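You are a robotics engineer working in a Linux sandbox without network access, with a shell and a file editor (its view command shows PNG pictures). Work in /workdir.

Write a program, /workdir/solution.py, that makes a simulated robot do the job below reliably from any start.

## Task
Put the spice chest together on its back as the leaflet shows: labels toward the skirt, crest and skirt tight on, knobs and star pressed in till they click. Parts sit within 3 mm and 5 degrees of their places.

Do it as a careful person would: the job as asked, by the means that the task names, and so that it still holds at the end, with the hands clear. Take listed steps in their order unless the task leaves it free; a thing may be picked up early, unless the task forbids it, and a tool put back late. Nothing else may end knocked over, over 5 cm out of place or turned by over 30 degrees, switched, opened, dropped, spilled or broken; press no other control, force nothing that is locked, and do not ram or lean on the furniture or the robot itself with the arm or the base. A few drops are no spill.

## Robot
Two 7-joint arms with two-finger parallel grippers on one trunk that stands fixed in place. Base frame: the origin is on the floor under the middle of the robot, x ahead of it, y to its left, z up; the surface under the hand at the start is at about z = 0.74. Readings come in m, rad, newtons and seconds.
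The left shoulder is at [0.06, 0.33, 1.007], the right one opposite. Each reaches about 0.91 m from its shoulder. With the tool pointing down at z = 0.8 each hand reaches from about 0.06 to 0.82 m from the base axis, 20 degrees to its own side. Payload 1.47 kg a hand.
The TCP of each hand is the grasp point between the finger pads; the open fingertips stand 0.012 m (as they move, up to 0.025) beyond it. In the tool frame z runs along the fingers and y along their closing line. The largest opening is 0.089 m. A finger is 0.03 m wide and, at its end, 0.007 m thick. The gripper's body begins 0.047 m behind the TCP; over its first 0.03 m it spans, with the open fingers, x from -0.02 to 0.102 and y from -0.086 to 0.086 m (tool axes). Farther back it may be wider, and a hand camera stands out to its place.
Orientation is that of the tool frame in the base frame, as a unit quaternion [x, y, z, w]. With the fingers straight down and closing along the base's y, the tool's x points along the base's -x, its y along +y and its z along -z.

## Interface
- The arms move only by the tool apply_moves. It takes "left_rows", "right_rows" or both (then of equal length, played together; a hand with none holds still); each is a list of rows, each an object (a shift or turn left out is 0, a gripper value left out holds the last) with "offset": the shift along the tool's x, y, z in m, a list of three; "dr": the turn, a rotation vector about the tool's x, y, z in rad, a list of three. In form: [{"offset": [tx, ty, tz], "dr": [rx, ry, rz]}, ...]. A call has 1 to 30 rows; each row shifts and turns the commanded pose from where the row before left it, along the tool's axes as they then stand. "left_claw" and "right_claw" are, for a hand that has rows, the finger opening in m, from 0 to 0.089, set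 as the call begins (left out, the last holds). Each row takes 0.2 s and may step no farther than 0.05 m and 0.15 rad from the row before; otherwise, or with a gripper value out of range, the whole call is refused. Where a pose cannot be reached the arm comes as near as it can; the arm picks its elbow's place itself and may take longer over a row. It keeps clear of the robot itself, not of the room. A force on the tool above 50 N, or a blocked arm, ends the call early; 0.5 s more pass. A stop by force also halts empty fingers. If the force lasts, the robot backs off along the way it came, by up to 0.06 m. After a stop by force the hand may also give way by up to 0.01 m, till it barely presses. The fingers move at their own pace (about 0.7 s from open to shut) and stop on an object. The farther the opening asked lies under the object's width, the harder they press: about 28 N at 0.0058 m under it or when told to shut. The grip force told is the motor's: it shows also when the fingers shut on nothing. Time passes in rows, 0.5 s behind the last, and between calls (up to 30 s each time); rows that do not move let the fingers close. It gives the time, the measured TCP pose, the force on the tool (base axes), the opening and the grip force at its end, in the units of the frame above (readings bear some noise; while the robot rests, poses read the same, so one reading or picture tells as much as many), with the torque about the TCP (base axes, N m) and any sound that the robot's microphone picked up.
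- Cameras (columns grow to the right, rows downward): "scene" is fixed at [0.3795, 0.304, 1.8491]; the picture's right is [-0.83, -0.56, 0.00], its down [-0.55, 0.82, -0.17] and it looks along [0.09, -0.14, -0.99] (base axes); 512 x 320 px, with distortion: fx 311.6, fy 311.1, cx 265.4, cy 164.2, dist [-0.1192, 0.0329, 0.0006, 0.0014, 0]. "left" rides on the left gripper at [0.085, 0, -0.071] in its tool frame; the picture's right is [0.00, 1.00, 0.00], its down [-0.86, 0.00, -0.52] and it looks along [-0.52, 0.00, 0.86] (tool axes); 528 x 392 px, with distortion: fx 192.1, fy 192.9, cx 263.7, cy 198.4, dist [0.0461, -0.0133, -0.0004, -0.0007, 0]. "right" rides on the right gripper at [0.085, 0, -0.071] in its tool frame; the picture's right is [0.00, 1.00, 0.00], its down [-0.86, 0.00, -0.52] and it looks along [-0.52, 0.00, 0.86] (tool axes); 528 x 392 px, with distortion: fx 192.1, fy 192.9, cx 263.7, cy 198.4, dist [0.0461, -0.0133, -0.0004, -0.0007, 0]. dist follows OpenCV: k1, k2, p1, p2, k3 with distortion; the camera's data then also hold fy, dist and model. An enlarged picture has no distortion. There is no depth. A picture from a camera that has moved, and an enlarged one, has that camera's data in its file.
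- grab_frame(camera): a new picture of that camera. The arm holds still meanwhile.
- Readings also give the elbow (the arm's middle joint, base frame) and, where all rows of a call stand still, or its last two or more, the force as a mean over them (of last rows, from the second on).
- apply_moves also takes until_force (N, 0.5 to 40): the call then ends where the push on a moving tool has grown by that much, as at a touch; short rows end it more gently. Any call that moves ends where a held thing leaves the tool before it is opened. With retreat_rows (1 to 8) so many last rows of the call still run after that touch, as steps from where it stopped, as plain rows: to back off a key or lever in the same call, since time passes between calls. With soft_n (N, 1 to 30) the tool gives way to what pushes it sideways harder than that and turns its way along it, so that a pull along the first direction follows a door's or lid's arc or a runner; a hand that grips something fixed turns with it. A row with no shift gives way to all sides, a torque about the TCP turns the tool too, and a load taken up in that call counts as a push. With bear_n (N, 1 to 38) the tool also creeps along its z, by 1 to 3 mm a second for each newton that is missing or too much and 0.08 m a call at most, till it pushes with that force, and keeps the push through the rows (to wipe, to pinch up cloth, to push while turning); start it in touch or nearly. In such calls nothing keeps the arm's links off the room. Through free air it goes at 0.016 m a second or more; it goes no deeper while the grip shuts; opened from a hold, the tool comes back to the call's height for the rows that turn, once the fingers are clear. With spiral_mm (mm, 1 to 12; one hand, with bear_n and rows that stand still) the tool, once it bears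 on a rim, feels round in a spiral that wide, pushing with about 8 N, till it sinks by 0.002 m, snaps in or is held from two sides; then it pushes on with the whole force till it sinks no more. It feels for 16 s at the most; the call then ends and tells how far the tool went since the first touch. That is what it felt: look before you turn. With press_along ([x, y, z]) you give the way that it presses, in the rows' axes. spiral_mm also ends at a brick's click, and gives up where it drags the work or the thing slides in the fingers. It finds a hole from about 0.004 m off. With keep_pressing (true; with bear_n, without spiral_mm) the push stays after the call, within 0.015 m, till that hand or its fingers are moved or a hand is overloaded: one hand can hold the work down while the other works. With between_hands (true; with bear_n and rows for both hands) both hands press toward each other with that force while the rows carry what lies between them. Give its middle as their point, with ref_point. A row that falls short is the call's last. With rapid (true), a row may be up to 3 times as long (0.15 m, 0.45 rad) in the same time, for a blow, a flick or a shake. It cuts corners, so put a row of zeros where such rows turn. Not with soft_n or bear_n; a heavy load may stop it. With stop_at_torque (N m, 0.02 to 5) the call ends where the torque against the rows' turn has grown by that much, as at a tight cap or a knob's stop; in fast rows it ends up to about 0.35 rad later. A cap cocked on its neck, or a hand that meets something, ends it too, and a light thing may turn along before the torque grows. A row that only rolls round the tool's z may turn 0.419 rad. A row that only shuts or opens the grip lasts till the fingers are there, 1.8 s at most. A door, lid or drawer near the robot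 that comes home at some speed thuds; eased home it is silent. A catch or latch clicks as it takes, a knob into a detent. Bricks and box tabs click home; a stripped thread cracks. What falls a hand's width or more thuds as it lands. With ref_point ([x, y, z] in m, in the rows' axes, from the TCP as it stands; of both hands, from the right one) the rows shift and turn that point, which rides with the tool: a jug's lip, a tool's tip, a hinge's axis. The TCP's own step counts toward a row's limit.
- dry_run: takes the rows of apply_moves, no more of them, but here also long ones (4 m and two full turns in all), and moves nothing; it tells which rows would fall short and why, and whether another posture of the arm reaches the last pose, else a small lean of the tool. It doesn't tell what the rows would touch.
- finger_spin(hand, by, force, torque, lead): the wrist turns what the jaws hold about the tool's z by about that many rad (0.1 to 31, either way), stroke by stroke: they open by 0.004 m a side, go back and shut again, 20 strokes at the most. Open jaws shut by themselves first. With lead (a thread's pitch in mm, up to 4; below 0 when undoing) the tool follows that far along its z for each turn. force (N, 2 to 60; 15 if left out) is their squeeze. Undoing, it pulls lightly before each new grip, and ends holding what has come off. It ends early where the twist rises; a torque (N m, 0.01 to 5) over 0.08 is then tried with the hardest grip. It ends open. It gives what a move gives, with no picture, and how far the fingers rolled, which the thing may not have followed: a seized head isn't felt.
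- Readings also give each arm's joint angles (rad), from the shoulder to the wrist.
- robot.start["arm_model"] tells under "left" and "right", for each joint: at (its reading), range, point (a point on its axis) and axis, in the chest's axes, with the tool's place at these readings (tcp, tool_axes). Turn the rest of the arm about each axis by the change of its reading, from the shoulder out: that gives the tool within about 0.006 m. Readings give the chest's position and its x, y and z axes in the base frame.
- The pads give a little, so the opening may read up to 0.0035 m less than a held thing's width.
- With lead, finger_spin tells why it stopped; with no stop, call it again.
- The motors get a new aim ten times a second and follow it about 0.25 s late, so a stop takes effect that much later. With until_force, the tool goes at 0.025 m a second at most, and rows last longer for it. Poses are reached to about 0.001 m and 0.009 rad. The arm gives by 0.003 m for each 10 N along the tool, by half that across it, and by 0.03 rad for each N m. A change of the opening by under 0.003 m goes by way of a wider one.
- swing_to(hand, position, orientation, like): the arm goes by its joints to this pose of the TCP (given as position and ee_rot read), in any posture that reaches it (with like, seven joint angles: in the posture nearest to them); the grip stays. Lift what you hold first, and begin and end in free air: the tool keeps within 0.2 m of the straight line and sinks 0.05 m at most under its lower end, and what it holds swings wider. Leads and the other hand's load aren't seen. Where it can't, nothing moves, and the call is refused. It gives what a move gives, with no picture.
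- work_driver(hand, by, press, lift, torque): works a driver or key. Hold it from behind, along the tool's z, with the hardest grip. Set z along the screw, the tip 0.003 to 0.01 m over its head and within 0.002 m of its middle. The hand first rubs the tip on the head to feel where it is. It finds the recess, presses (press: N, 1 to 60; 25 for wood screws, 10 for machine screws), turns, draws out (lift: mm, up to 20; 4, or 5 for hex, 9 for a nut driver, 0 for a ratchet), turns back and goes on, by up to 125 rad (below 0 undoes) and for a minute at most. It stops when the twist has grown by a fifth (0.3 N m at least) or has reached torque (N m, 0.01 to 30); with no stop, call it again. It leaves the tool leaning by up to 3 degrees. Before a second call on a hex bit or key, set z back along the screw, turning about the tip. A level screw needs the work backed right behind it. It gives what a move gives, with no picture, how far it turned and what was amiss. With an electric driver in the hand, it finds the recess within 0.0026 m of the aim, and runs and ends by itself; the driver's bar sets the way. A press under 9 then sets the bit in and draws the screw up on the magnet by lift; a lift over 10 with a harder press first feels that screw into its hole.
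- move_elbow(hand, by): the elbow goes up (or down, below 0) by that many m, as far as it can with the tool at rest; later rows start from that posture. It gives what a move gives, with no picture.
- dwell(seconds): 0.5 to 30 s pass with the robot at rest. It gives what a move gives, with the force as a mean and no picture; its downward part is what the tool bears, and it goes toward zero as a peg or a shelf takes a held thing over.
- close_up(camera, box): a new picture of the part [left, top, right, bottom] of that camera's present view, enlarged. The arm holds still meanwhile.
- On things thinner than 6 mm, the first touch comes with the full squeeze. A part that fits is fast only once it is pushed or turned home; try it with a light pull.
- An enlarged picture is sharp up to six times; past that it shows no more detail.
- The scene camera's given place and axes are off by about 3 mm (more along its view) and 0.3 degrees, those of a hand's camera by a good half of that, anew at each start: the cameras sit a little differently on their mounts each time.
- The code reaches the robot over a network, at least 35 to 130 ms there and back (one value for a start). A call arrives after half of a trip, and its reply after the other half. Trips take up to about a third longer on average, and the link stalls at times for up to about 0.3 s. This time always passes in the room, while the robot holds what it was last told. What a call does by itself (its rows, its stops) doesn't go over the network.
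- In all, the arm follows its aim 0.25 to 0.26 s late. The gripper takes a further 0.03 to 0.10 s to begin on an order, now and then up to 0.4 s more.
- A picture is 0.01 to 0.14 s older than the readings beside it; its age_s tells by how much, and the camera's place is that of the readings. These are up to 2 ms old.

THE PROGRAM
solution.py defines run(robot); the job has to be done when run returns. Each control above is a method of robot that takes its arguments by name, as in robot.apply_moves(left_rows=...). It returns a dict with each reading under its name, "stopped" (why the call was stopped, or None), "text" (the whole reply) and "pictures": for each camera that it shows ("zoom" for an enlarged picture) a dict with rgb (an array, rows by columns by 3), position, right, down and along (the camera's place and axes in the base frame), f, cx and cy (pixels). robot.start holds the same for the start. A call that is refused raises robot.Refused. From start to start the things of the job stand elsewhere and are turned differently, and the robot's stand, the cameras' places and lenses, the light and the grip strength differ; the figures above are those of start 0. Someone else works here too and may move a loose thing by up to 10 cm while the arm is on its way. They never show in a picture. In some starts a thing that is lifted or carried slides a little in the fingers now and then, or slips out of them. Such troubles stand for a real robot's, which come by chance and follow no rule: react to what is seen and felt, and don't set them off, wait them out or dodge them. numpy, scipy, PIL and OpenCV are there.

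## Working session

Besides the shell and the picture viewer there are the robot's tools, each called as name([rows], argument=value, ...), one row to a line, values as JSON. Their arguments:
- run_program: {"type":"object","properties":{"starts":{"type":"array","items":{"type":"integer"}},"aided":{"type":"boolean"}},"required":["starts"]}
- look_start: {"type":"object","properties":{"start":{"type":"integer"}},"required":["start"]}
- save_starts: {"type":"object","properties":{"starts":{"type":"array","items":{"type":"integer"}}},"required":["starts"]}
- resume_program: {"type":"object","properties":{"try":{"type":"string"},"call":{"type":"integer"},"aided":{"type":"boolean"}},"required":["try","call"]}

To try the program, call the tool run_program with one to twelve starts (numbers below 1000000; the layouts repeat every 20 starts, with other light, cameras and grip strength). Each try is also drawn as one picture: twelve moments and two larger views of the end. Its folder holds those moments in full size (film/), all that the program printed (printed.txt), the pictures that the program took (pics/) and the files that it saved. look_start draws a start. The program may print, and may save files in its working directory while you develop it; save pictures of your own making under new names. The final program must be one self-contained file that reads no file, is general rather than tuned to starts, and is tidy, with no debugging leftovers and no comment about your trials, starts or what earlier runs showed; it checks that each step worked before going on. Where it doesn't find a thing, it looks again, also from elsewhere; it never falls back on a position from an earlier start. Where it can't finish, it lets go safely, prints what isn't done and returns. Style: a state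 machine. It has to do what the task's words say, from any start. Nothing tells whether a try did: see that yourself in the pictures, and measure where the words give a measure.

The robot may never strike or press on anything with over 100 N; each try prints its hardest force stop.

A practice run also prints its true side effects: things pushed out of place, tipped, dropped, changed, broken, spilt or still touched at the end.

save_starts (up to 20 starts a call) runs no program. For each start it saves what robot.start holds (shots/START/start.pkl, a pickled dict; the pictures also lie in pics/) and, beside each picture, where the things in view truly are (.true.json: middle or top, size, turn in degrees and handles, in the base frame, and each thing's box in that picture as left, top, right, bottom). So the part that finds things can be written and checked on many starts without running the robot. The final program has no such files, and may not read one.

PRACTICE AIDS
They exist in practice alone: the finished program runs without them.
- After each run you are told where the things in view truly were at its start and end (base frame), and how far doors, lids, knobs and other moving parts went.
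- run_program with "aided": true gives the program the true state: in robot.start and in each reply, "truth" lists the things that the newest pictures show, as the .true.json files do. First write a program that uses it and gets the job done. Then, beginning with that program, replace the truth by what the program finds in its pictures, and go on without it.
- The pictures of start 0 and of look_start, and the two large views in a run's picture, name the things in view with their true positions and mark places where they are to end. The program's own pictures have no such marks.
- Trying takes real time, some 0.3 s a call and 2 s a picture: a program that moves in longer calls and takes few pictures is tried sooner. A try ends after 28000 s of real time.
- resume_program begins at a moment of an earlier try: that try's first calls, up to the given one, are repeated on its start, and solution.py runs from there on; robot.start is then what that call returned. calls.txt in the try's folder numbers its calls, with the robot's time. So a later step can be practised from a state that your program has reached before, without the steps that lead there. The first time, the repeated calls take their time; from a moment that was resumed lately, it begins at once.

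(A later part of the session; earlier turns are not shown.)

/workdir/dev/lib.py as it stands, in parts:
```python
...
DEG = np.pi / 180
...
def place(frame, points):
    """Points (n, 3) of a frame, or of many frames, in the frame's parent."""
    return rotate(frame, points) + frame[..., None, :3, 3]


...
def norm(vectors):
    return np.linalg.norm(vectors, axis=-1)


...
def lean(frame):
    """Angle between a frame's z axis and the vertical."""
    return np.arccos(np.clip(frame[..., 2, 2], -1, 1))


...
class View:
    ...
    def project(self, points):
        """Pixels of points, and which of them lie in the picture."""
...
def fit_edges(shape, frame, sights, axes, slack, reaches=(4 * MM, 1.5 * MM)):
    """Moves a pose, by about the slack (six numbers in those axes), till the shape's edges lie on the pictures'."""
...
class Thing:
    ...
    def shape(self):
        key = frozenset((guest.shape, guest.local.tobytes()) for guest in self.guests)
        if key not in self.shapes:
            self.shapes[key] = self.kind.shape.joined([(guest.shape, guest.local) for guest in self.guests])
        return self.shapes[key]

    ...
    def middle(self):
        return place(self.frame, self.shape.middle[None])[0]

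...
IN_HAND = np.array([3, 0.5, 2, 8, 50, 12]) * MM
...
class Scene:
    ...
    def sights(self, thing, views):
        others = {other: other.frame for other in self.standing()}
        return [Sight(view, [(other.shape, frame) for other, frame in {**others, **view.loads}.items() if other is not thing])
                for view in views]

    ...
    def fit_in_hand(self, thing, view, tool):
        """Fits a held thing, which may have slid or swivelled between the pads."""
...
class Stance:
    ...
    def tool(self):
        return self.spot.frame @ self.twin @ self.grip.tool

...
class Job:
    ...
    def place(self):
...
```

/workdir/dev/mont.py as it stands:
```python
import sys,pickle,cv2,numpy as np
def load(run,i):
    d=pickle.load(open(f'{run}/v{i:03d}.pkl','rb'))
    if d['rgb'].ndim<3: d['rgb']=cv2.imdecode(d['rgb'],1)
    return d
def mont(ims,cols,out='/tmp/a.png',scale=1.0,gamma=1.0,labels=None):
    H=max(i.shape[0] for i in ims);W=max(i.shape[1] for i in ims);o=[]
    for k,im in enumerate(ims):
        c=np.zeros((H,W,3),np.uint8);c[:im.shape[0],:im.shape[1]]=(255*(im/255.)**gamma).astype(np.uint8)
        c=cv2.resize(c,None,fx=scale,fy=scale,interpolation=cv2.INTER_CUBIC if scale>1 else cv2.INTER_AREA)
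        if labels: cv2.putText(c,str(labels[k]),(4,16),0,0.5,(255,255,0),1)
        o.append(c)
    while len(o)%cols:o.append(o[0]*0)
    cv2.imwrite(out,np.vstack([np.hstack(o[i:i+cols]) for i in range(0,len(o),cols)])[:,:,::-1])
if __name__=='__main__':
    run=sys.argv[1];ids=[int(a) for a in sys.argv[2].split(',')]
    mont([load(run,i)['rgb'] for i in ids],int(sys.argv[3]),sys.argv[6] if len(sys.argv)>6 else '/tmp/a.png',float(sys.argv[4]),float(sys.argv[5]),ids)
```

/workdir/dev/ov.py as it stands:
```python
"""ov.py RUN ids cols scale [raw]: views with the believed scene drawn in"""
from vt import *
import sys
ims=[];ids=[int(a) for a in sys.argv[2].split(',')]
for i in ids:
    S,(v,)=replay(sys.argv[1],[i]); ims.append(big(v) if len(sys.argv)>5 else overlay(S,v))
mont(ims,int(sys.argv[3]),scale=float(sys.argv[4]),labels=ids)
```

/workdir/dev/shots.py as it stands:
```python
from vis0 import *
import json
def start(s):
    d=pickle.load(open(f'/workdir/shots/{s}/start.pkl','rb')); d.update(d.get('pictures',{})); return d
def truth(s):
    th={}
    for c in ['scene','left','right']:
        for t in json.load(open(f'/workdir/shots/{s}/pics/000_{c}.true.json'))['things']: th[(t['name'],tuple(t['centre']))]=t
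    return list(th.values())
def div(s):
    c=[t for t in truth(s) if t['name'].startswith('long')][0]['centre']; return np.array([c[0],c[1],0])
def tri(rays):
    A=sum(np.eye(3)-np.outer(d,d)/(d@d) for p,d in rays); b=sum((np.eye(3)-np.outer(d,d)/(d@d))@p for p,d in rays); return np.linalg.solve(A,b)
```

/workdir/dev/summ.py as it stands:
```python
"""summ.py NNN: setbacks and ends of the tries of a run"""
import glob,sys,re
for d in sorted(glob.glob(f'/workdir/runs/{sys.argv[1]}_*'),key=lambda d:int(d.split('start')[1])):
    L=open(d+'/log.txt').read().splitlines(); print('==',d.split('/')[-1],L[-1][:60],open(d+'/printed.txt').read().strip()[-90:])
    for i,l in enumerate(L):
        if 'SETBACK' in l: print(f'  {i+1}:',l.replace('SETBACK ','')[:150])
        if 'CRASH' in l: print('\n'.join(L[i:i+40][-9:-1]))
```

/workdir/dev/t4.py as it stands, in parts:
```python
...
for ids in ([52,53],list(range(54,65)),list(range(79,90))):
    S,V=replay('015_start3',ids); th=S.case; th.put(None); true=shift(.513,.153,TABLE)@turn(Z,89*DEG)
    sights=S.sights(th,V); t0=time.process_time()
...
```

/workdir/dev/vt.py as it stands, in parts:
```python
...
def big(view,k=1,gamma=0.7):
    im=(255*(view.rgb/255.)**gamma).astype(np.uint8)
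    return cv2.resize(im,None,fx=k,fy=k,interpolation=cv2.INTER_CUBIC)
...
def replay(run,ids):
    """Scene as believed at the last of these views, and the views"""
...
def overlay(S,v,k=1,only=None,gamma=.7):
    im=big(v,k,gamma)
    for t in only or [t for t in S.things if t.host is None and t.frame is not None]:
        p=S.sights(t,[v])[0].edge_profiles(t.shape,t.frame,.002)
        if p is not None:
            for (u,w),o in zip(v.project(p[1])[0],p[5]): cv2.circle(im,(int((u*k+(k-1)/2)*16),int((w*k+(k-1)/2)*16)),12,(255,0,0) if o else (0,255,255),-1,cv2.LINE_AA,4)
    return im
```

run_program(starts=[3,9,14], aided=true)

```text
start 3: the program ran to its end; ended at 312 s after 174 calls; force stops 0; side effects: none; picture: runs/016_start3/film.png
truly, at the start (base frame, m): black spice chest case middle [0.607, 0.179, 0.771], turned 41.0 degrees; long slotted divider middle [0.704, 0.435, 0.776], turned -90.0 degrees; short slotted divider middle [0.616, 0.435, 0.776], turned -90.0 degrees; short slotted divider middle [0.66, 0.435, 0.776], turned -90.0 degrees; red spice drawer middle [0.723, -0.139, 0.774], turned -148.0 degrees; yellow spice drawer middle [0.82, -0.151, 0.774], turned -147.0 degrees; green spice drawer middle [0.6, -0.01, 0.774], turned 15.0 degrees; blue spice drawer middle [0.507, -0.095, 0.774], turned -90.0 degrees; cream spice drawer middle [0.621, -0.235, 0.774], turned 144.0 degrees; brown spice drawer middle [0.501, -0.307, 0.774], turned 177.0 degrees; arched crest board middle [0.47, 0.455, 0.748], turned -108.0 degrees; scalloped skirt board middle [0.37, 0.147, 0.748], turned -108.0 degrees; wooden drawer knob middle [0.699, -0.064, 0.754], turned 77.0 degrees; wooden drawer knob middle [0.404, -0.283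, 0.754], turned -28.0 degrees; wooden drawer knob middle [0.388, -0.204, 0.754], turned 75.0 degrees; wooden drawer knob middle [0.515, 0.018, 0.754], turned -37.0 degrees
truly, at the end (base frame, m): black spice chest case middle [0.518, 0.153, 0.771], turned 88.0 degrees; long slotted divider middle [0.518, 0.154, 0.774], turned -92.0 degrees; short slotted divider middle [0.518, 0.508, 0.755], turned -7.0 degrees; short slotted divider middle [0.66, 0.435, 0.776], turned -90.0 degrees; red spice drawer middle [0.723, -0.139, 0.774], turned -148.0 degrees; yellow spice drawer middle [0.82, -0.151, 0.774], turned -147.0 degrees; green spice drawer middle [0.6, -0.01, 0.774], turned 15.0 degrees; blue spice drawer middle [0.507, -0.095, 0.774], turned -90.0 degrees; cream spice drawer middle [0.621, -0.235, 0.774], turned 144.0 degrees; brown spice drawer middle [0.501, -0.307, 0.774], turned 177.0 degrees; arched crest board middle [0.47, 0.455, 0.748], turned -108.0 degrees; scalloped skirt board middle [0.37, 0.147, 0.748], turned -108.0 degrees; wooden drawer knob middle [0.699, -0.064, 0.754], turned 77.0 degrees; wooden drawer knob middle [0.404, -0.283, 0.754], turned -28.0 degrees; wooden drawer knob middle [0.388, -0.204, 0.754], turned 75.0 degrees; wooden drawer knob middle [0.515, 0.018, 0.754], turned -37.0 degrees
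Not done: short divider, short divider, crest, skirt, red drawer, yellow drawer, green drawer, blue drawer, cream drawer, brown drawer, star, knob, knob, knob, knob, knob, knob

start 9: the program ran to its end; ended at 482 s after 345 calls; force stops 0; side effects: spice cream is still touched; picture: runs/016_start9/film.png
truly, at the start (base frame, m): black spice chest case middle [0.617, 0.203, 0.771], turned -110.0 degrees; long slotted divider middle [0.754, 0.485, 0.776], turned -90.0 degrees; short slotted divider middle [0.666, 0.485, 0.776], turned -90.0 degrees; short slotted divider middle [0.71, 0.485, 0.776], turned -90.0 degrees; red spice drawer middle [0.678, -0.039, 0.774], turned -101.0 degrees; yellow spice drawer middle [0.575, -0.117, 0.774], turned -140.0 degrees; green spice drawer middle [0.819, -0.159, 0.774], turned -171.0 degrees; blue spice drawer middle [0.594, 0.011, 0.774], turned -93.0 degrees; cream spice drawer middle [0.677, -0.141, 0.774], turned -51.0 degrees; brown spice drawer middle [0.785, 0.057, 0.774], turned 84.0 degrees; arched crest board middle [0.551, 0.464, 0.748], turned -67.0 degrees; scalloped skirt board middle [0.426, 0.491, 0.748], turned -86.0 degrees; wooden drawer knob middle [0.509, 0.029, 0.754], turned 131.0 degrees; wooden drawer knob middle [0.825, -0.019, 0.754], turned -148.0 degrees; wooden drawer knob middle [0.478, 0.125, 0.754], turned 81.0 degrees; wooden drawer knob middle [0.737, -0.012, 0.754], turned -101.0 degrees
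truly, at the end (base frame, m): black spice chest case middle [0.604, 0.248, 0.771], turned -180.0 degrees; long slotted divider middle [0.604, 0.248, 0.774], turned -180.0 degrees; short slotted divider middle [0.636, 0.248, 0.774], turned -90.0 degrees; short slotted divider middle [0.573, 0.248, 0.774], turned -90.0 degrees; red spice drawer middle [0.541, 0.274, 0.78], turned 0.0 degrees; yellow spice drawer middle [0.604, 0.275, 0.78], turned 0.0 degrees; green spice drawer middle [0.819, -0.159, 0.774], turned -171.0 degrees; blue spice drawer middle [0.541, 0.222, 0.78], turned 0.0 degrees; cream spice drawer middle [0.315, -0.513, 1.064], turned -130.0 degrees; brown spice drawer middle [0.668, 0.222, 0.78], turned 0.0 degrees; arched crest board middle [0.604, 0.337, 0.748], turned 0.0 degrees; scalloped skirt board middle [0.605, 0.17, 0.748], turned -180.0 degrees; wooden drawer knob middle [0.509, 0.029, 0.754], turned 131.0 degrees; wooden drawer knob middle [0.825, -0.019, 0.754], turned -148.0 degrees; wooden drawer knob middle [0.478, 0.125, 0.754], turned 81.0 degrees; wooden drawer knob middle [0.737, -0.012, 0.754], turned -101.0 degrees
Not done: green drawer, cream drawer, star, knob, knob, knob, knob, knob, knob

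start 14: the program ran to its end; ended at 664 s after 381 calls; force stops 0; side effects: none; picture: runs/016_start14/film.png
truly, at the start (base frame, m): black spice chest case middle [0.602, 0.191, 0.771], turned 97.0 degrees; long slotted divider middle [0.704, 0.485, 0.776], turned -90.0 degrees; short slotted divider middle [0.616, 0.485, 0.776], turned -90.0 degrees; short slotted divider middle [0.66, 0.485, 0.776], turned -90.0 degrees; red spice drawer middle [0.744, -0.022, 0.774], turned -178.0 degrees; yellow spice drawer middle [0.579, -0.165, 0.774], turned 1.0 degrees; green spice drawer middle [0.858, -0.165, 0.774], turned 162.0 degrees; blue spice drawer middle [0.484, -0.251, 0.774], turned -28.0 degrees; cream spice drawer middle [0.662, -0.196, 0.774], turned -79.0 degrees; brown spice drawer middle [0.551, -0.086, 0.774], turned -177.0 degrees; arched crest board middle [0.528, 0.46, 0.748], turned 106.0 degrees; scalloped skirt board middle [0.419, 0.499, 0.748], turned 88.0 degrees; wooden drawer knob middle [0.36, -0.089, 0.754], turned -54.0 degrees; wooden drawer knob middle [0.437, 0.234, 0.754], turned -31.0 degrees; wooden drawer knob middle [0.375, -0.241, 0.754], turned 149.0 degrees; wooden drawer knob middle [0.586, -0.223, 0.754], turned -121.0 degrees
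truly, at the end (base frame, m): black spice chest case middle [0.59, 0.136, 0.771], turned 15.0 degrees; long slotted divider middle [0.59, 0.136, 0.774], turned -165.0 degrees; short slotted divider middle [0.559, 0.128, 0.774], turned -75.0 degrees; red spice drawer middle [0.522, 0.145, 0.78], turned 15.0 degrees; yellow spice drawer middle [0.583, 0.162, 0.78], turned 16.0 degrees; green spice drawer middle [0.858, -0.165, 0.774], turned 162.0 degrees; blue spice drawer middle [0.559, -0.11, 0.774], turned 0.0 degrees; cream spice drawer middle [0.596, 0.111, 0.78], turned 15.0 degrees; brown spice drawer middle [0.657, 0.127, 0.78], turned 15.0 degrees; arched crest board middle [0.566, 0.221, 0.748], turned 15.0 degrees; scalloped skirt board middle [0.611, 0.061, 0.748], turned -165.0 degrees; wooden drawer knob middle [0.36, -0.089, 0.754], turned -54.0 degrees; wooden drawer knob middle [0.437, 0.234, 0.754], turned -31.0 degrees; wooden drawer knob middle [0.375, -0.241, 0.754], turned 149.0 degrees; wooden drawer knob middle [0.586, -0.223, 0.754], turned -121.0 degrees; wooden drawer knob middle [0.781, -0.137, 0.754], turned 84.0 degrees
Not done: green drawer, blue drawer, star, knob, knob, knob, knob, knob, knob
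```

```bash
cd /workdir; python dev/summ.py 016; sed -n '44,75p' runs/016_start3/log.txt | cut -c1-170
```

```text
== 016_start3 [ 312 c174] cpu 57.07 wall 514.29  drawer, blue drawer, cream drawer, brown drawer, star, knob, knob, knob, knob, knob, knob
  64: [ 140 c69] short divider : one end is caught on the rim
  78: [ 153 c80] short divider : one end is caught on the rim
  94: [ 180 c93] short divider : it does not go in
  110: [ 206 c106] short divider : it does not go in
  129: [ 238 c124] short divider : it does not go in
  134: [ 240 c128] short divider : the case is not where it was
  169: [ 305 c170] short divider : there is no way to put it down
== 016_start9 [ 482 c324] cpu 72.25 wall 708.47 Not done: green drawer, cream drawer, star, knob, knob, knob, knob, knob, knob
  60: [ 124 c66] short divider : it met something above its place
  99: [ 178 c102] crest : the left arm was stopped: stopped (left hand): the held thing left the tool; the commanded pose is now the measured one
  101: [ 179 c103] crest : it has slipped out of the fingers
  204: [ 347 c216] yellow drawer : it is not where it was
  235: [ 399 c246] cream drawer : the left arm was stopped: stopped (left hand): the held thing left the tool; the commanded pose is now the measured one
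  237: [ 400 c247] cream drawer : it has slipped out of the fingers
  265: [ 442 c273] cream drawer : the plan keeps changing
  282: [ 449 c285] cream drawer : the plan keeps changing
  299: [ 457 c297] cream drawer : the plan keeps changing
  316: [ 465 c309] cream drawer : the plan keeps changing
  333: [ 473 c321] cream drawer : the plan keeps changing
== 016_start14 [ 664 c381] cpu 89.20 wall 1156.93 Not done: green drawer, blue drawer, star, knob, knob, knob, knob, knob, knob
  199: [ 363 c226] blue drawer : the case is not where it was
  212: [ 419 c257] blue drawer : the case is not where it was
  225: [ 476 c288] blue drawer : the case is not where it was
  238: [ 538 c323] blue drawer : the case is not where it was
  248: [ 562 c332] blue drawer : the case is not where it was
  261: [ 630 c367] blue drawer : the case is not where it was
  271: [ 653 c376] blue drawer : the case is not where it was
[ 114 c51]     fit case v 18 ok 0.85 0.75 (-1.2 0.5 -0.1 0.0 -0.0 -0.1)
[ 114 c51]     hand long divider v 18 ok 0.96 0.54 (1.0 -0.0 0.5 0.0 -0.2 0.0) lean 0.19
[ 116 c52]     . apply l 9   F (-0.2 1.3 1.2) T (-0.7 0.0 0.2) w 5.90 off (-0.4 0.4 -0.8)
[ 118 c55]     fit case v 19 ok 0.85 0.74 (-1.3 0.3 0.2 0.0 -0.0 -0.2)
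[ 118 c55]     fit long divider v 19 ok 0.90 0.45 (0.4 0.0 2.2 -0.1 -0.1 0.0)
[ 118 c55] APPROACH short divider
[ 122 c58]     fit rack v 20 ok 0.69 0.82 (0.1 0.3 0.1 0.0 0.0 0.1)
[ 122 c58]     fit short divider v 20 ok 0.94 0.38 (0.1 -0.2 -0.0 0.0 0.0 -0.1)
[ 122 c58] GRIP short divider l tool (616.5 434.3 807.6 90.0 0.0) lift 0.00 open 21.00 cost 0.23 table 
[ 125 c59]     . apply l 10   F (0.3 -0.9 -0.3) T (-0.2 0.3 0.1) w 20.90 off (-0.3 -1.0 0.3)
[ 126 c60]     . apply l 1   F (-0.2 0.4 -0.1) T (-0.2 0.0 -0.1) w 5.80 off (-0.4 -1.1 0.3)
[ 127 c61] CARRY short divider
[ 130 c64]     hand short divider v 21 ok 0.93 0.51 (-2.7 0.0 -7.6 -0.0 6.7 -0.1) lean 6.71
[ 130 c65]     fit case v 22 ok 0.79 0.66 (0.1 -0.4 -0.5 0.0 0.0 0.0)
[ 130 c65] PLACE short divider l tool (502.7 185.3 812.9 0.1 6.7) lift 14.36 open 13.00 cost 0.15 case GOAL
[ 133 c66]     . apply l 6   F (0.2 -0.6 -0.7) T (0.1 0.3 -0.2) w 5.80 off (0.5 0.4 57.5)
[ 138 c67]     . apply l 24   F (-0.6 0.4 -0.4) T (0.0 0.2 0.1) w 5.80 off (-0.3 0.5 50.7)
[ 140 c68]     . apply l 3 stopped in row 3 (left hand): the force on the tool changed by as much  F (-0.8 0.6 0.4) T (0.0 -0.4 -0.2) w 5.80 off (0.4 0.1 47.2)
[ 140 c69]     fit case v 23 ok 0.78 0.57 (0.0 -1.3 0.1 0.0 -0.0 0.2)
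[ 140 c69]     hand short divider v 23 ok 0.79 0.68 (1.1 -0.1 -0.7 0.1 -6.7 -0.0) lean 6.77
[ 140 c69] SETBACK short divider : one end is caught on the rim
[ 140 c69] RECOVER short divider
[ 141 c70] CARRY short divider
[ 142 c72]     hand short divider v 24 ok 0.92 0.44 (0.0 0.0 -0.3 -0.0 0.4 -0.0) lean 0.37
[ 142 c73]     fit case v 25 ok 0.78 0.71 (-0.0 -1.4 -0.0 0.0 0.0 0.3)
[ 142 c73] CARRY short divider
[ 144 c75]     hand short divider v 26 ok 0.92 0.47 (-0.0 0.0 -0.1 -0.0 0.2 -0.1) lean 0.03
[ 144 c76]     fit case v 27 ok 0.80 0.77 (-0.3 -0.3 -0.1 -0.0 0.0 -0.1)
[ 144 c76] PLACE short divider l tool (500.4 122.1 813.0 0.4 7.3) lift 14.04 open 13.00 cost 0.15 case GOAL
[ 147 c77]     . apply l 7   F (0.1 -0.5 0.5) T (0.0 0.3 0.0) w 5.80 off (-0.7 -0.1 56.6)
[ 152 c78]     . apply l 24   F (-0.5 -1.0 -0.1) T (-0.4 -0.2 0.2) w 5.80 off (-0.8 0.1 49.9)
[ 153 c79]     . apply l 3 stopped in row 3 (left hand): the force on the tool changed by as much  F (0.7 0.5 0.4) T (-0.2 -0.2 -0.5) w 5.80 off (0.2 -0.0 46.4)
```

```bash
cd /workdir && sed -n '76,136p' runs/016_start3/log.txt | grep -v -E "CARRY|RECOVER" | sed -E 's/stopped in row ([0-9]+).* F /STOP\1 F /' | cut -c1-150; cd dev; python ov.py 016_start3 19,21,23,28,32,36 3 0.9
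```

```text
[ 153 c80]     fit case v 28 ok 0.77 0.70 (-0.2 -2.1 0.2 0.0 0.0 -0.6)
[ 153 c80]     hand short divider v 28 ok 0.83 0.67 (1.3 -0.1 0.5 0.1 -7.4 0.0) lean 7.42
[ 153 c80] SETBACK short divider : one end is caught on the rim
[ 156 c83]     hand short divider v 29 ok 0.92 0.48 (-0.0 0.0 -0.1 -0.0 0.1 -0.1) lean 0.11
[ 156 c84]     fit case v 30 ok 0.83 0.77 (-0.0 -2.0 0.0 -0.0 0.0 -0.8)
[ 156 c84] PLACE short divider l tool (497.9 122.2 813.1 -0.3 7.4) lift 13.98 open 13.00 cost 0.15 case GOAL
[ 158 c85]     . apply l 7   F (-0.2 -0.2 -0.8) T (0.1 0.3 -0.2) w 5.80 off (-0.9 0.0 58.0)
[ 164 c86]     . apply l 24   F (0.9 -1.5 -0.6) T (0.0 0.0 -0.2) w 5.80 off (-0.2 0.4 49.9)
[ 165 c87]     . apply l 3 STOP3 F (0.5 -0.1 0.5) T (-0.4 -0.5 0.3) w 5.80 off (0.1 -0.1 46.1)
[ 165 c88]     fit case v 31 ok 0.79 0.67 (-0.1 -1.1 0.1 0.0 0.0 -0.3)
[ 165 c88]     hand short divider v 31 ok 0.73 0.60 (1.3 -0.1 0.7 0.0 -0.7 -0.0) lean 1.01
[ 167 c89]     . apply l 7 STOP3 F (-0.7 0.5 -0.5) T (0.2 -0.2 0.0) w 5.80 off (-0.5 -0.2 44.0)
[ 172 c90]     . apply l 24   F (0.7 -0.3 0.0) T (-0.1 -0.2 0.0) w 5.80 off (0.8 -1.0 42.7)
[ 173 c91]     . apply l 6 STOP4 F (-0.8 0.2 -0.7) T (0.1 0.0 -0.4) w 5.80 off (-0.5 -0.6 36.7)
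[ 179 c92]     . apply l 24   F (-1.2 0.1 2.6) T (0.2 -1.5 0.2) w 5.80 off (-0.1 -0.4 35.5)
[ 180 c93]     . apply l 4 STOP3 F (0.1 -0.6 1.7) T (-0.2 -1.0 -0.4) w 5.80 off (0.3 -0.7 32.0)
[ 180 c93] SETBACK short divider : it does not go in
[ 182 c96]     hand short divider v 32 ok 0.92 0.64 (8.1 0.1 0.6 0.1 -15.9 0.0) lean 15.51
[ 182 c97]     fit case v 33 ok 0.79 0.78 (-0.2 0.9 -0.1 -0.0 0.0 -0.2)
[ 182 c97] PLACE short divider l tool (509.6 122.2 814.0 -0.5 8.5) lift 13.64 open 13.00 cost 0.25 case GOAL
[ 185 c98]     . apply l 8   F (-0.2 -0.8 -1.0) T (0.3 0.1 0.1) w 5.80 off (-0.1 0.4 56.7)
[ 190 c99]     . apply l 24   F (-0.7 -0.2 0.5) T (0.0 0.0 0.1) w 5.80 off (0.5 1.6 49.9)
[ 192 c100]     . apply l 3 STOP3 F (-1.3 0.0 0.6) T (0.2 -0.3 0.0) w 5.80 off (-0.5 1.6 46.3)
[ 192 c101]     fit case v 34 ok 0.81 0.75 (-0.1 0.2 0.2 0.0 -0.0 0.2)
[ 192 c101]     hand short divider v 34 ok 0.82 0.89 (2.5 0.1 0.0 -0.1 -0.8 -0.2) lean 0.72
[ 193 c102]     . apply l 7 STOP5 F (0.4 -0.2 -0.5) T (-0.1 0.1 0.2) w 5.80 off (-0.5 0.2 36.5)
[ 199 c103]     . apply l 24   F (-2.8 -1.3 2.9) T (-0.7 -1.4 0.5) w 5.80 off (-1.9 -0.2 34.5)
[ 200 c104]     . apply l 4 STOP3 F (-1.3 0.1 -0.8) T (0.0 -0.2 -0.2) w 5.80 off (-1.2 0.1 30.4)
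[ 205 c105]     . apply l 24   F (-1.0 0.1 2.2) T (0.1 -0.8 0.3) w 5.80 off (-0.9 -0.8 29.3)
[ 206 c106]     . apply l 3 STOP3 F (1.5 0.2 0.3) T (0.0 -0.2 -0.3) w 5.80 off (-0.8 -0.9 29.0)
[ 206 c106] SETBACK short divider : it does not go in
[ 208 c109]     hand short divider v 35 ok 0.93 0.95 (24.0 0.0 1.0 0.2 -39.1 -0.1) lean 39.02
[ 208 c110]     fit case v 36 ok 0.82 0.73 (0.0 4.7 0.0 0.0 -0.0 0.1)
[ 214 c114]     hand short divider v 37 ok 0.90 0.95 (0.3 -0.1 -0.1 -0.1 0.2 -0.1) lean 0.06
[ 214 c115]     fit case v 38 ok 0.80 0.71 (0.3 -0.4 0.1 -0.0 -0.0 0.1)
[ 214 c115] PLACE short divider l tool (537.2 185.2 811.0 -0.1 47.3) lift 2.94 open 13.00 cost 1.09 case GOAL
[ 217 c116]     . apply l 7   F (0.5 -0.2 0.4) T (-0.6 -0.1 -0.1) w 5.80 off (0.0 0.1 57.6)
[ 222 c117]     . apply l 24   F (1.5 0.0 0.1) T (-0.1 0.0 -0.5) w 5.80 off (0.3 -0.1 50.8)
[ 223 c118]     . apply l 3   F (-0.6 0.0 1.7) T (0.0 0.5 0.5) w 5.80 off (-0.3 0.5 45.1)
[ 223 c119]     fit case v 39 ok 0.63 0.79 (0.3 1.2 -0.2 -0.0 -0.0 -0.1)
[ 223 c119]     hand short divider v 39 ok 0.72 0.82 (0.6 0.1 0.1 -0.0 -0.1 0.1) lean 0.01
[ 225 c120]     . apply l 9 STOP5 F (-0.7 -0.5 0.7) T (-0.2 0.8 -0.1) w 5.80 off (-0.4 0.3 32.1)
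[ 230 c121]     . apply l 24   F (3.0 0.8 3.8) T (-0.2 1.9 0.2) w 5.80 off (-0.3 -0.9 31.3)
[ 232 c122]     . apply l 6 STOP3 F (1.0 -0.2 1.5) T (-0.2 0.5 0.2) w 5.80 off (-0.2 -0.7 30.1)
[ 237 c123]     . apply l 24   F (-0.2 -1.3 5.4) T (-0.3 2.1 -0.4) w 5.80 off (-0.3 -0.7 28.6)
[ 238 c124]     . apply l 5 STOP3 F (-1.6 -0.7 1.4) T (-0.4 0.7 0.1) w 5.80 off (-0.3 0.2 28.2)
[ 238 c124] SETBACK short divider : it does not go in
[ 240 c127]     hand short divider v 40 ok 0.90 0.95 (0.1 -0.0 0.2 0.0 0.1 -0.0) lean 0.51
[ 240 c128]     fit case v 41 BAD 0.45 0.59 (0.6 -0.0 -0.1 -0.0 -0.0 -1.0)
[ 240 c128] SETBACK short divider : the case is not where it was
[ 240 c128] SEARCH short divider
[ 252 c134]     fit green drawer v 43 ok 0.70 0.41 (0.8 0.9 -0.0 -0.0 -0.0 -0.7)
```

View /tmp/a.png

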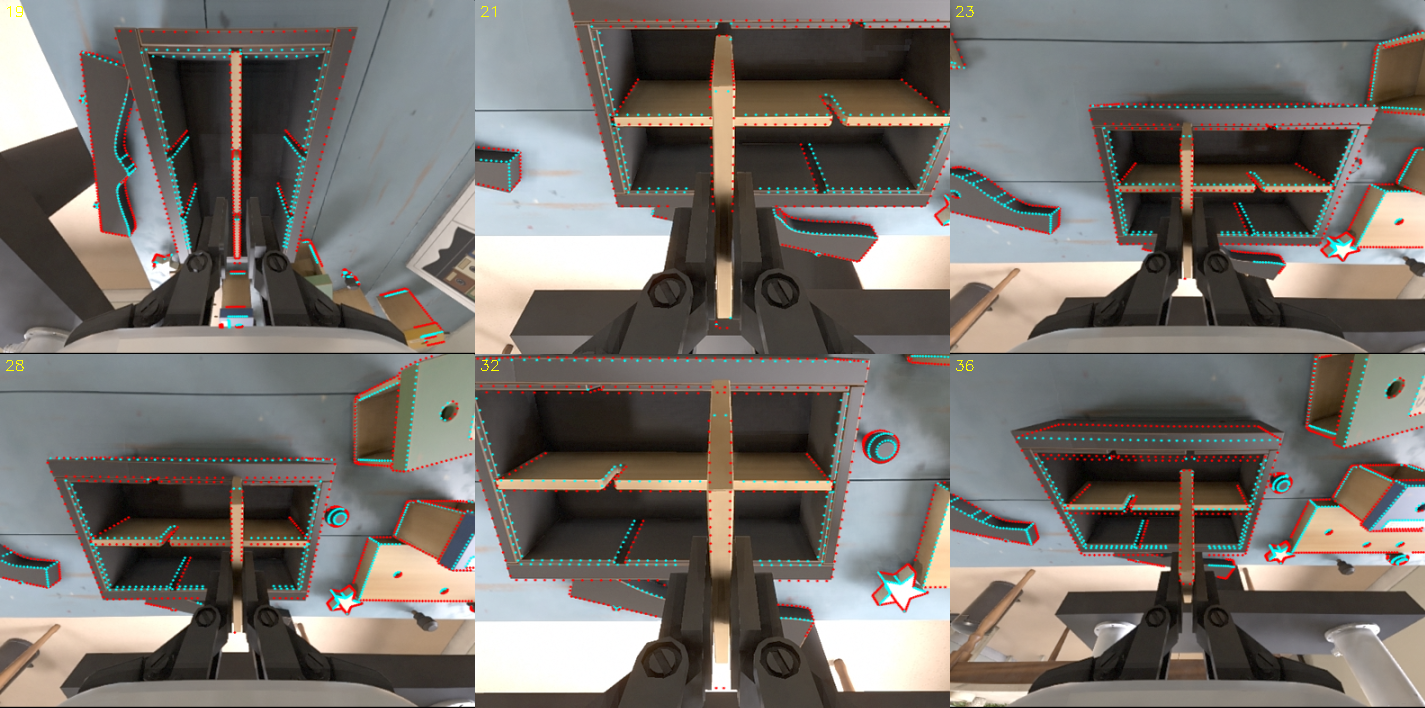

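```bash
cd /workdir/dev && cat > t5.py <<'EOF'
from vt import *
for run,ids in (('016_start3',(21,23,24,28,31,32,35)),('015_start3',(21,28,30,35,38))):
  for i in ids:
    S,(v,)=replay(run,[i]); th=next(t for t in S.things if t.held)
    T=min([t for t in v.truth if 'short' in t['name']],key=lambda t:norm(th.middle-t['centre']),default=None)
    f=S.fit_in_hand(th,v,v.tool); u=fit_edges(th.shape,th.frame,S.sights(th,[v]),v.tool[:3,:3],IN_HAND,(.0025,.0012))
    mid=lambda F:(place(F,th.shape.middle[None])[0]*1000).round(1)
    print(i,'true',T and (T['centre'],T['tilt']),'fit',mid(f.frame),round(lean(f.frame)/DEG,1),round(f.merit,2),'unmoved',mid(u.frame),round(lean(u.frame)/DEG,1),round(u.merit,2))
EOF
OMP_NUM_THREADS=1 python t5.py
```

```text
21 true ([0.509, 0.186, 0.855], 0) fit [509.7 185.7 851.4] 6.7 1.13 unmoved [509.7 185.5 858.9] 0.8 0.99
23 true ([0.509, 0.186, 0.824], 6) fit [507.2 185.7 819.7] 6.8 1.07 unmoved [510.4 185.7 821.3] 0.8 0.99
24 true ([0.507, 0.185, 0.86], 6) fit [508.3 185.1 856.2] 0.4 1.09 unmoved [508.3 185.1 856.2] 0.4 1.09
28 true ([0.506, 0.122, 0.824], 7) fit [505.1 122.3 820.2] 7.4 1.1 unmoved [508.  122.4 820.6] 0.9 0.98
31 true ([0.504, 0.122, 0.823], 8) fit [506.3 122.4 819.9] 1.0 0.98 unmoved [506.3 122.4 819.9] 1.0 0.98
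32 true ([0.507, 0.122, 0.863], 21) fit [506.  122.9 856.4] 15.5 1.18 unmoved [505.2 122.8 858.1] 0.7 0.87
35 true ([0.512, 0.125, 0.865], 23) fit [512.  125.  852.2] 39.0 1.3 unmoved [507.4 125.2 857.7] 1.0 0.88
21 true ([0.508, 0.184, 0.858], 0) fit [508.5 183.8 858.1] 0.5 1.17 unmoved [508.5 183.8 858.1] 0.5 1.17
28 true ([0.507, 0.184, 0.843], 9) fit [504.6 184.5 838.4] 18.6 1.16 unmoved [509.2 184.5 857.7] 1.4 0.72
30 true ([0.616, 0.435, 0.823], 10) fit [615.7 433.6 817. ] 1.5 1.01 unmoved [615.7 433.6 817. ] 1.5 1.01
35 true ([0.511, 0.185, 0.868], 14) fit [508.7 185.5 858.2] 2.1 1.11 unmoved [508.7 185.5 858.2] 2.1 1.11
38 true ([0.512, 0.186, 0.872], 19) fit [512.6 186.7 862.9] 21.9 1.23 unmoved [510.2 186.6 858.2] 0.7 0.88
```

```bash
cd /workdir/dev && cat > t6.py <<'EOF'
from vt import *
ims=[]
for run,i in (('016_start3',21),('016_start3',24),('016_start3',32),('015_start3',21),('015_start3',28),('016_start3',16)):
    S,(v,)=replay(run,[i]); th=next(t for t in S.things if t.held)
    u=int(v.project(th.middle)[0][0]); a=big(v,2,.6)[:,2*u-56:2*u+56]; b=overlay(S,v,2,[th],.6)[:,2*u-56:2*u+56]; ims+=[a,b]
    print([t for t in v.truth if 'divider' in t['name'] and t['centre'][2]>.8])
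mont(ims,12)
EOF
OMP_NUM_THREADS=1 python t6.py | cut -c1-260
```

```text
[{'name': 'short slotted divider', 'centre': [0.509, 0.186, 0.855], 'size': [0.106, 0.006, 0.056], 'yaw': -180.0, 'tilt': 0, 'foot_top_z': [0.827, 0.883]}]
[{'name': 'short slotted divider', 'centre': [0.507, 0.185, 0.86], 'size': [0.106, 0.006, 0.056], 'yaw': 180.0, 'tilt': 6, 'foot_top_z': [0.826, 0.893]}]
[{'name': 'short slotted divider', 'centre': [0.507, 0.122, 0.863], 'size': [0.106, 0.006, 0.056], 'yaw': 180.0, 'tilt': 21, 'foot_top_z': [0.818, 0.907]}]
[{'name': 'short slotted divider', 'centre': [0.508, 0.184, 0.858], 'size': [0.106, 0.006, 0.056], 'yaw': 0.0, 'tilt': 0, 'foot_top_z': [0.83, 0.886]}]
[{'name': 'short slotted divider', 'centre': [0.507, 0.184, 0.843], 'size': [0.106, 0.006, 0.056], 'yaw': -180.0, 'tilt': 9, 'foot_top_z': [0.808, 0.879]}]
[{'name': 'long slotted divider', 'centre': [0.509, 0.152, 0.858], 'size': [0.188, 0.006, 0.056], 'yaw': -90.0, 'tilt': 0, 'foot_top_z': [0.83, 0.886]}]
```

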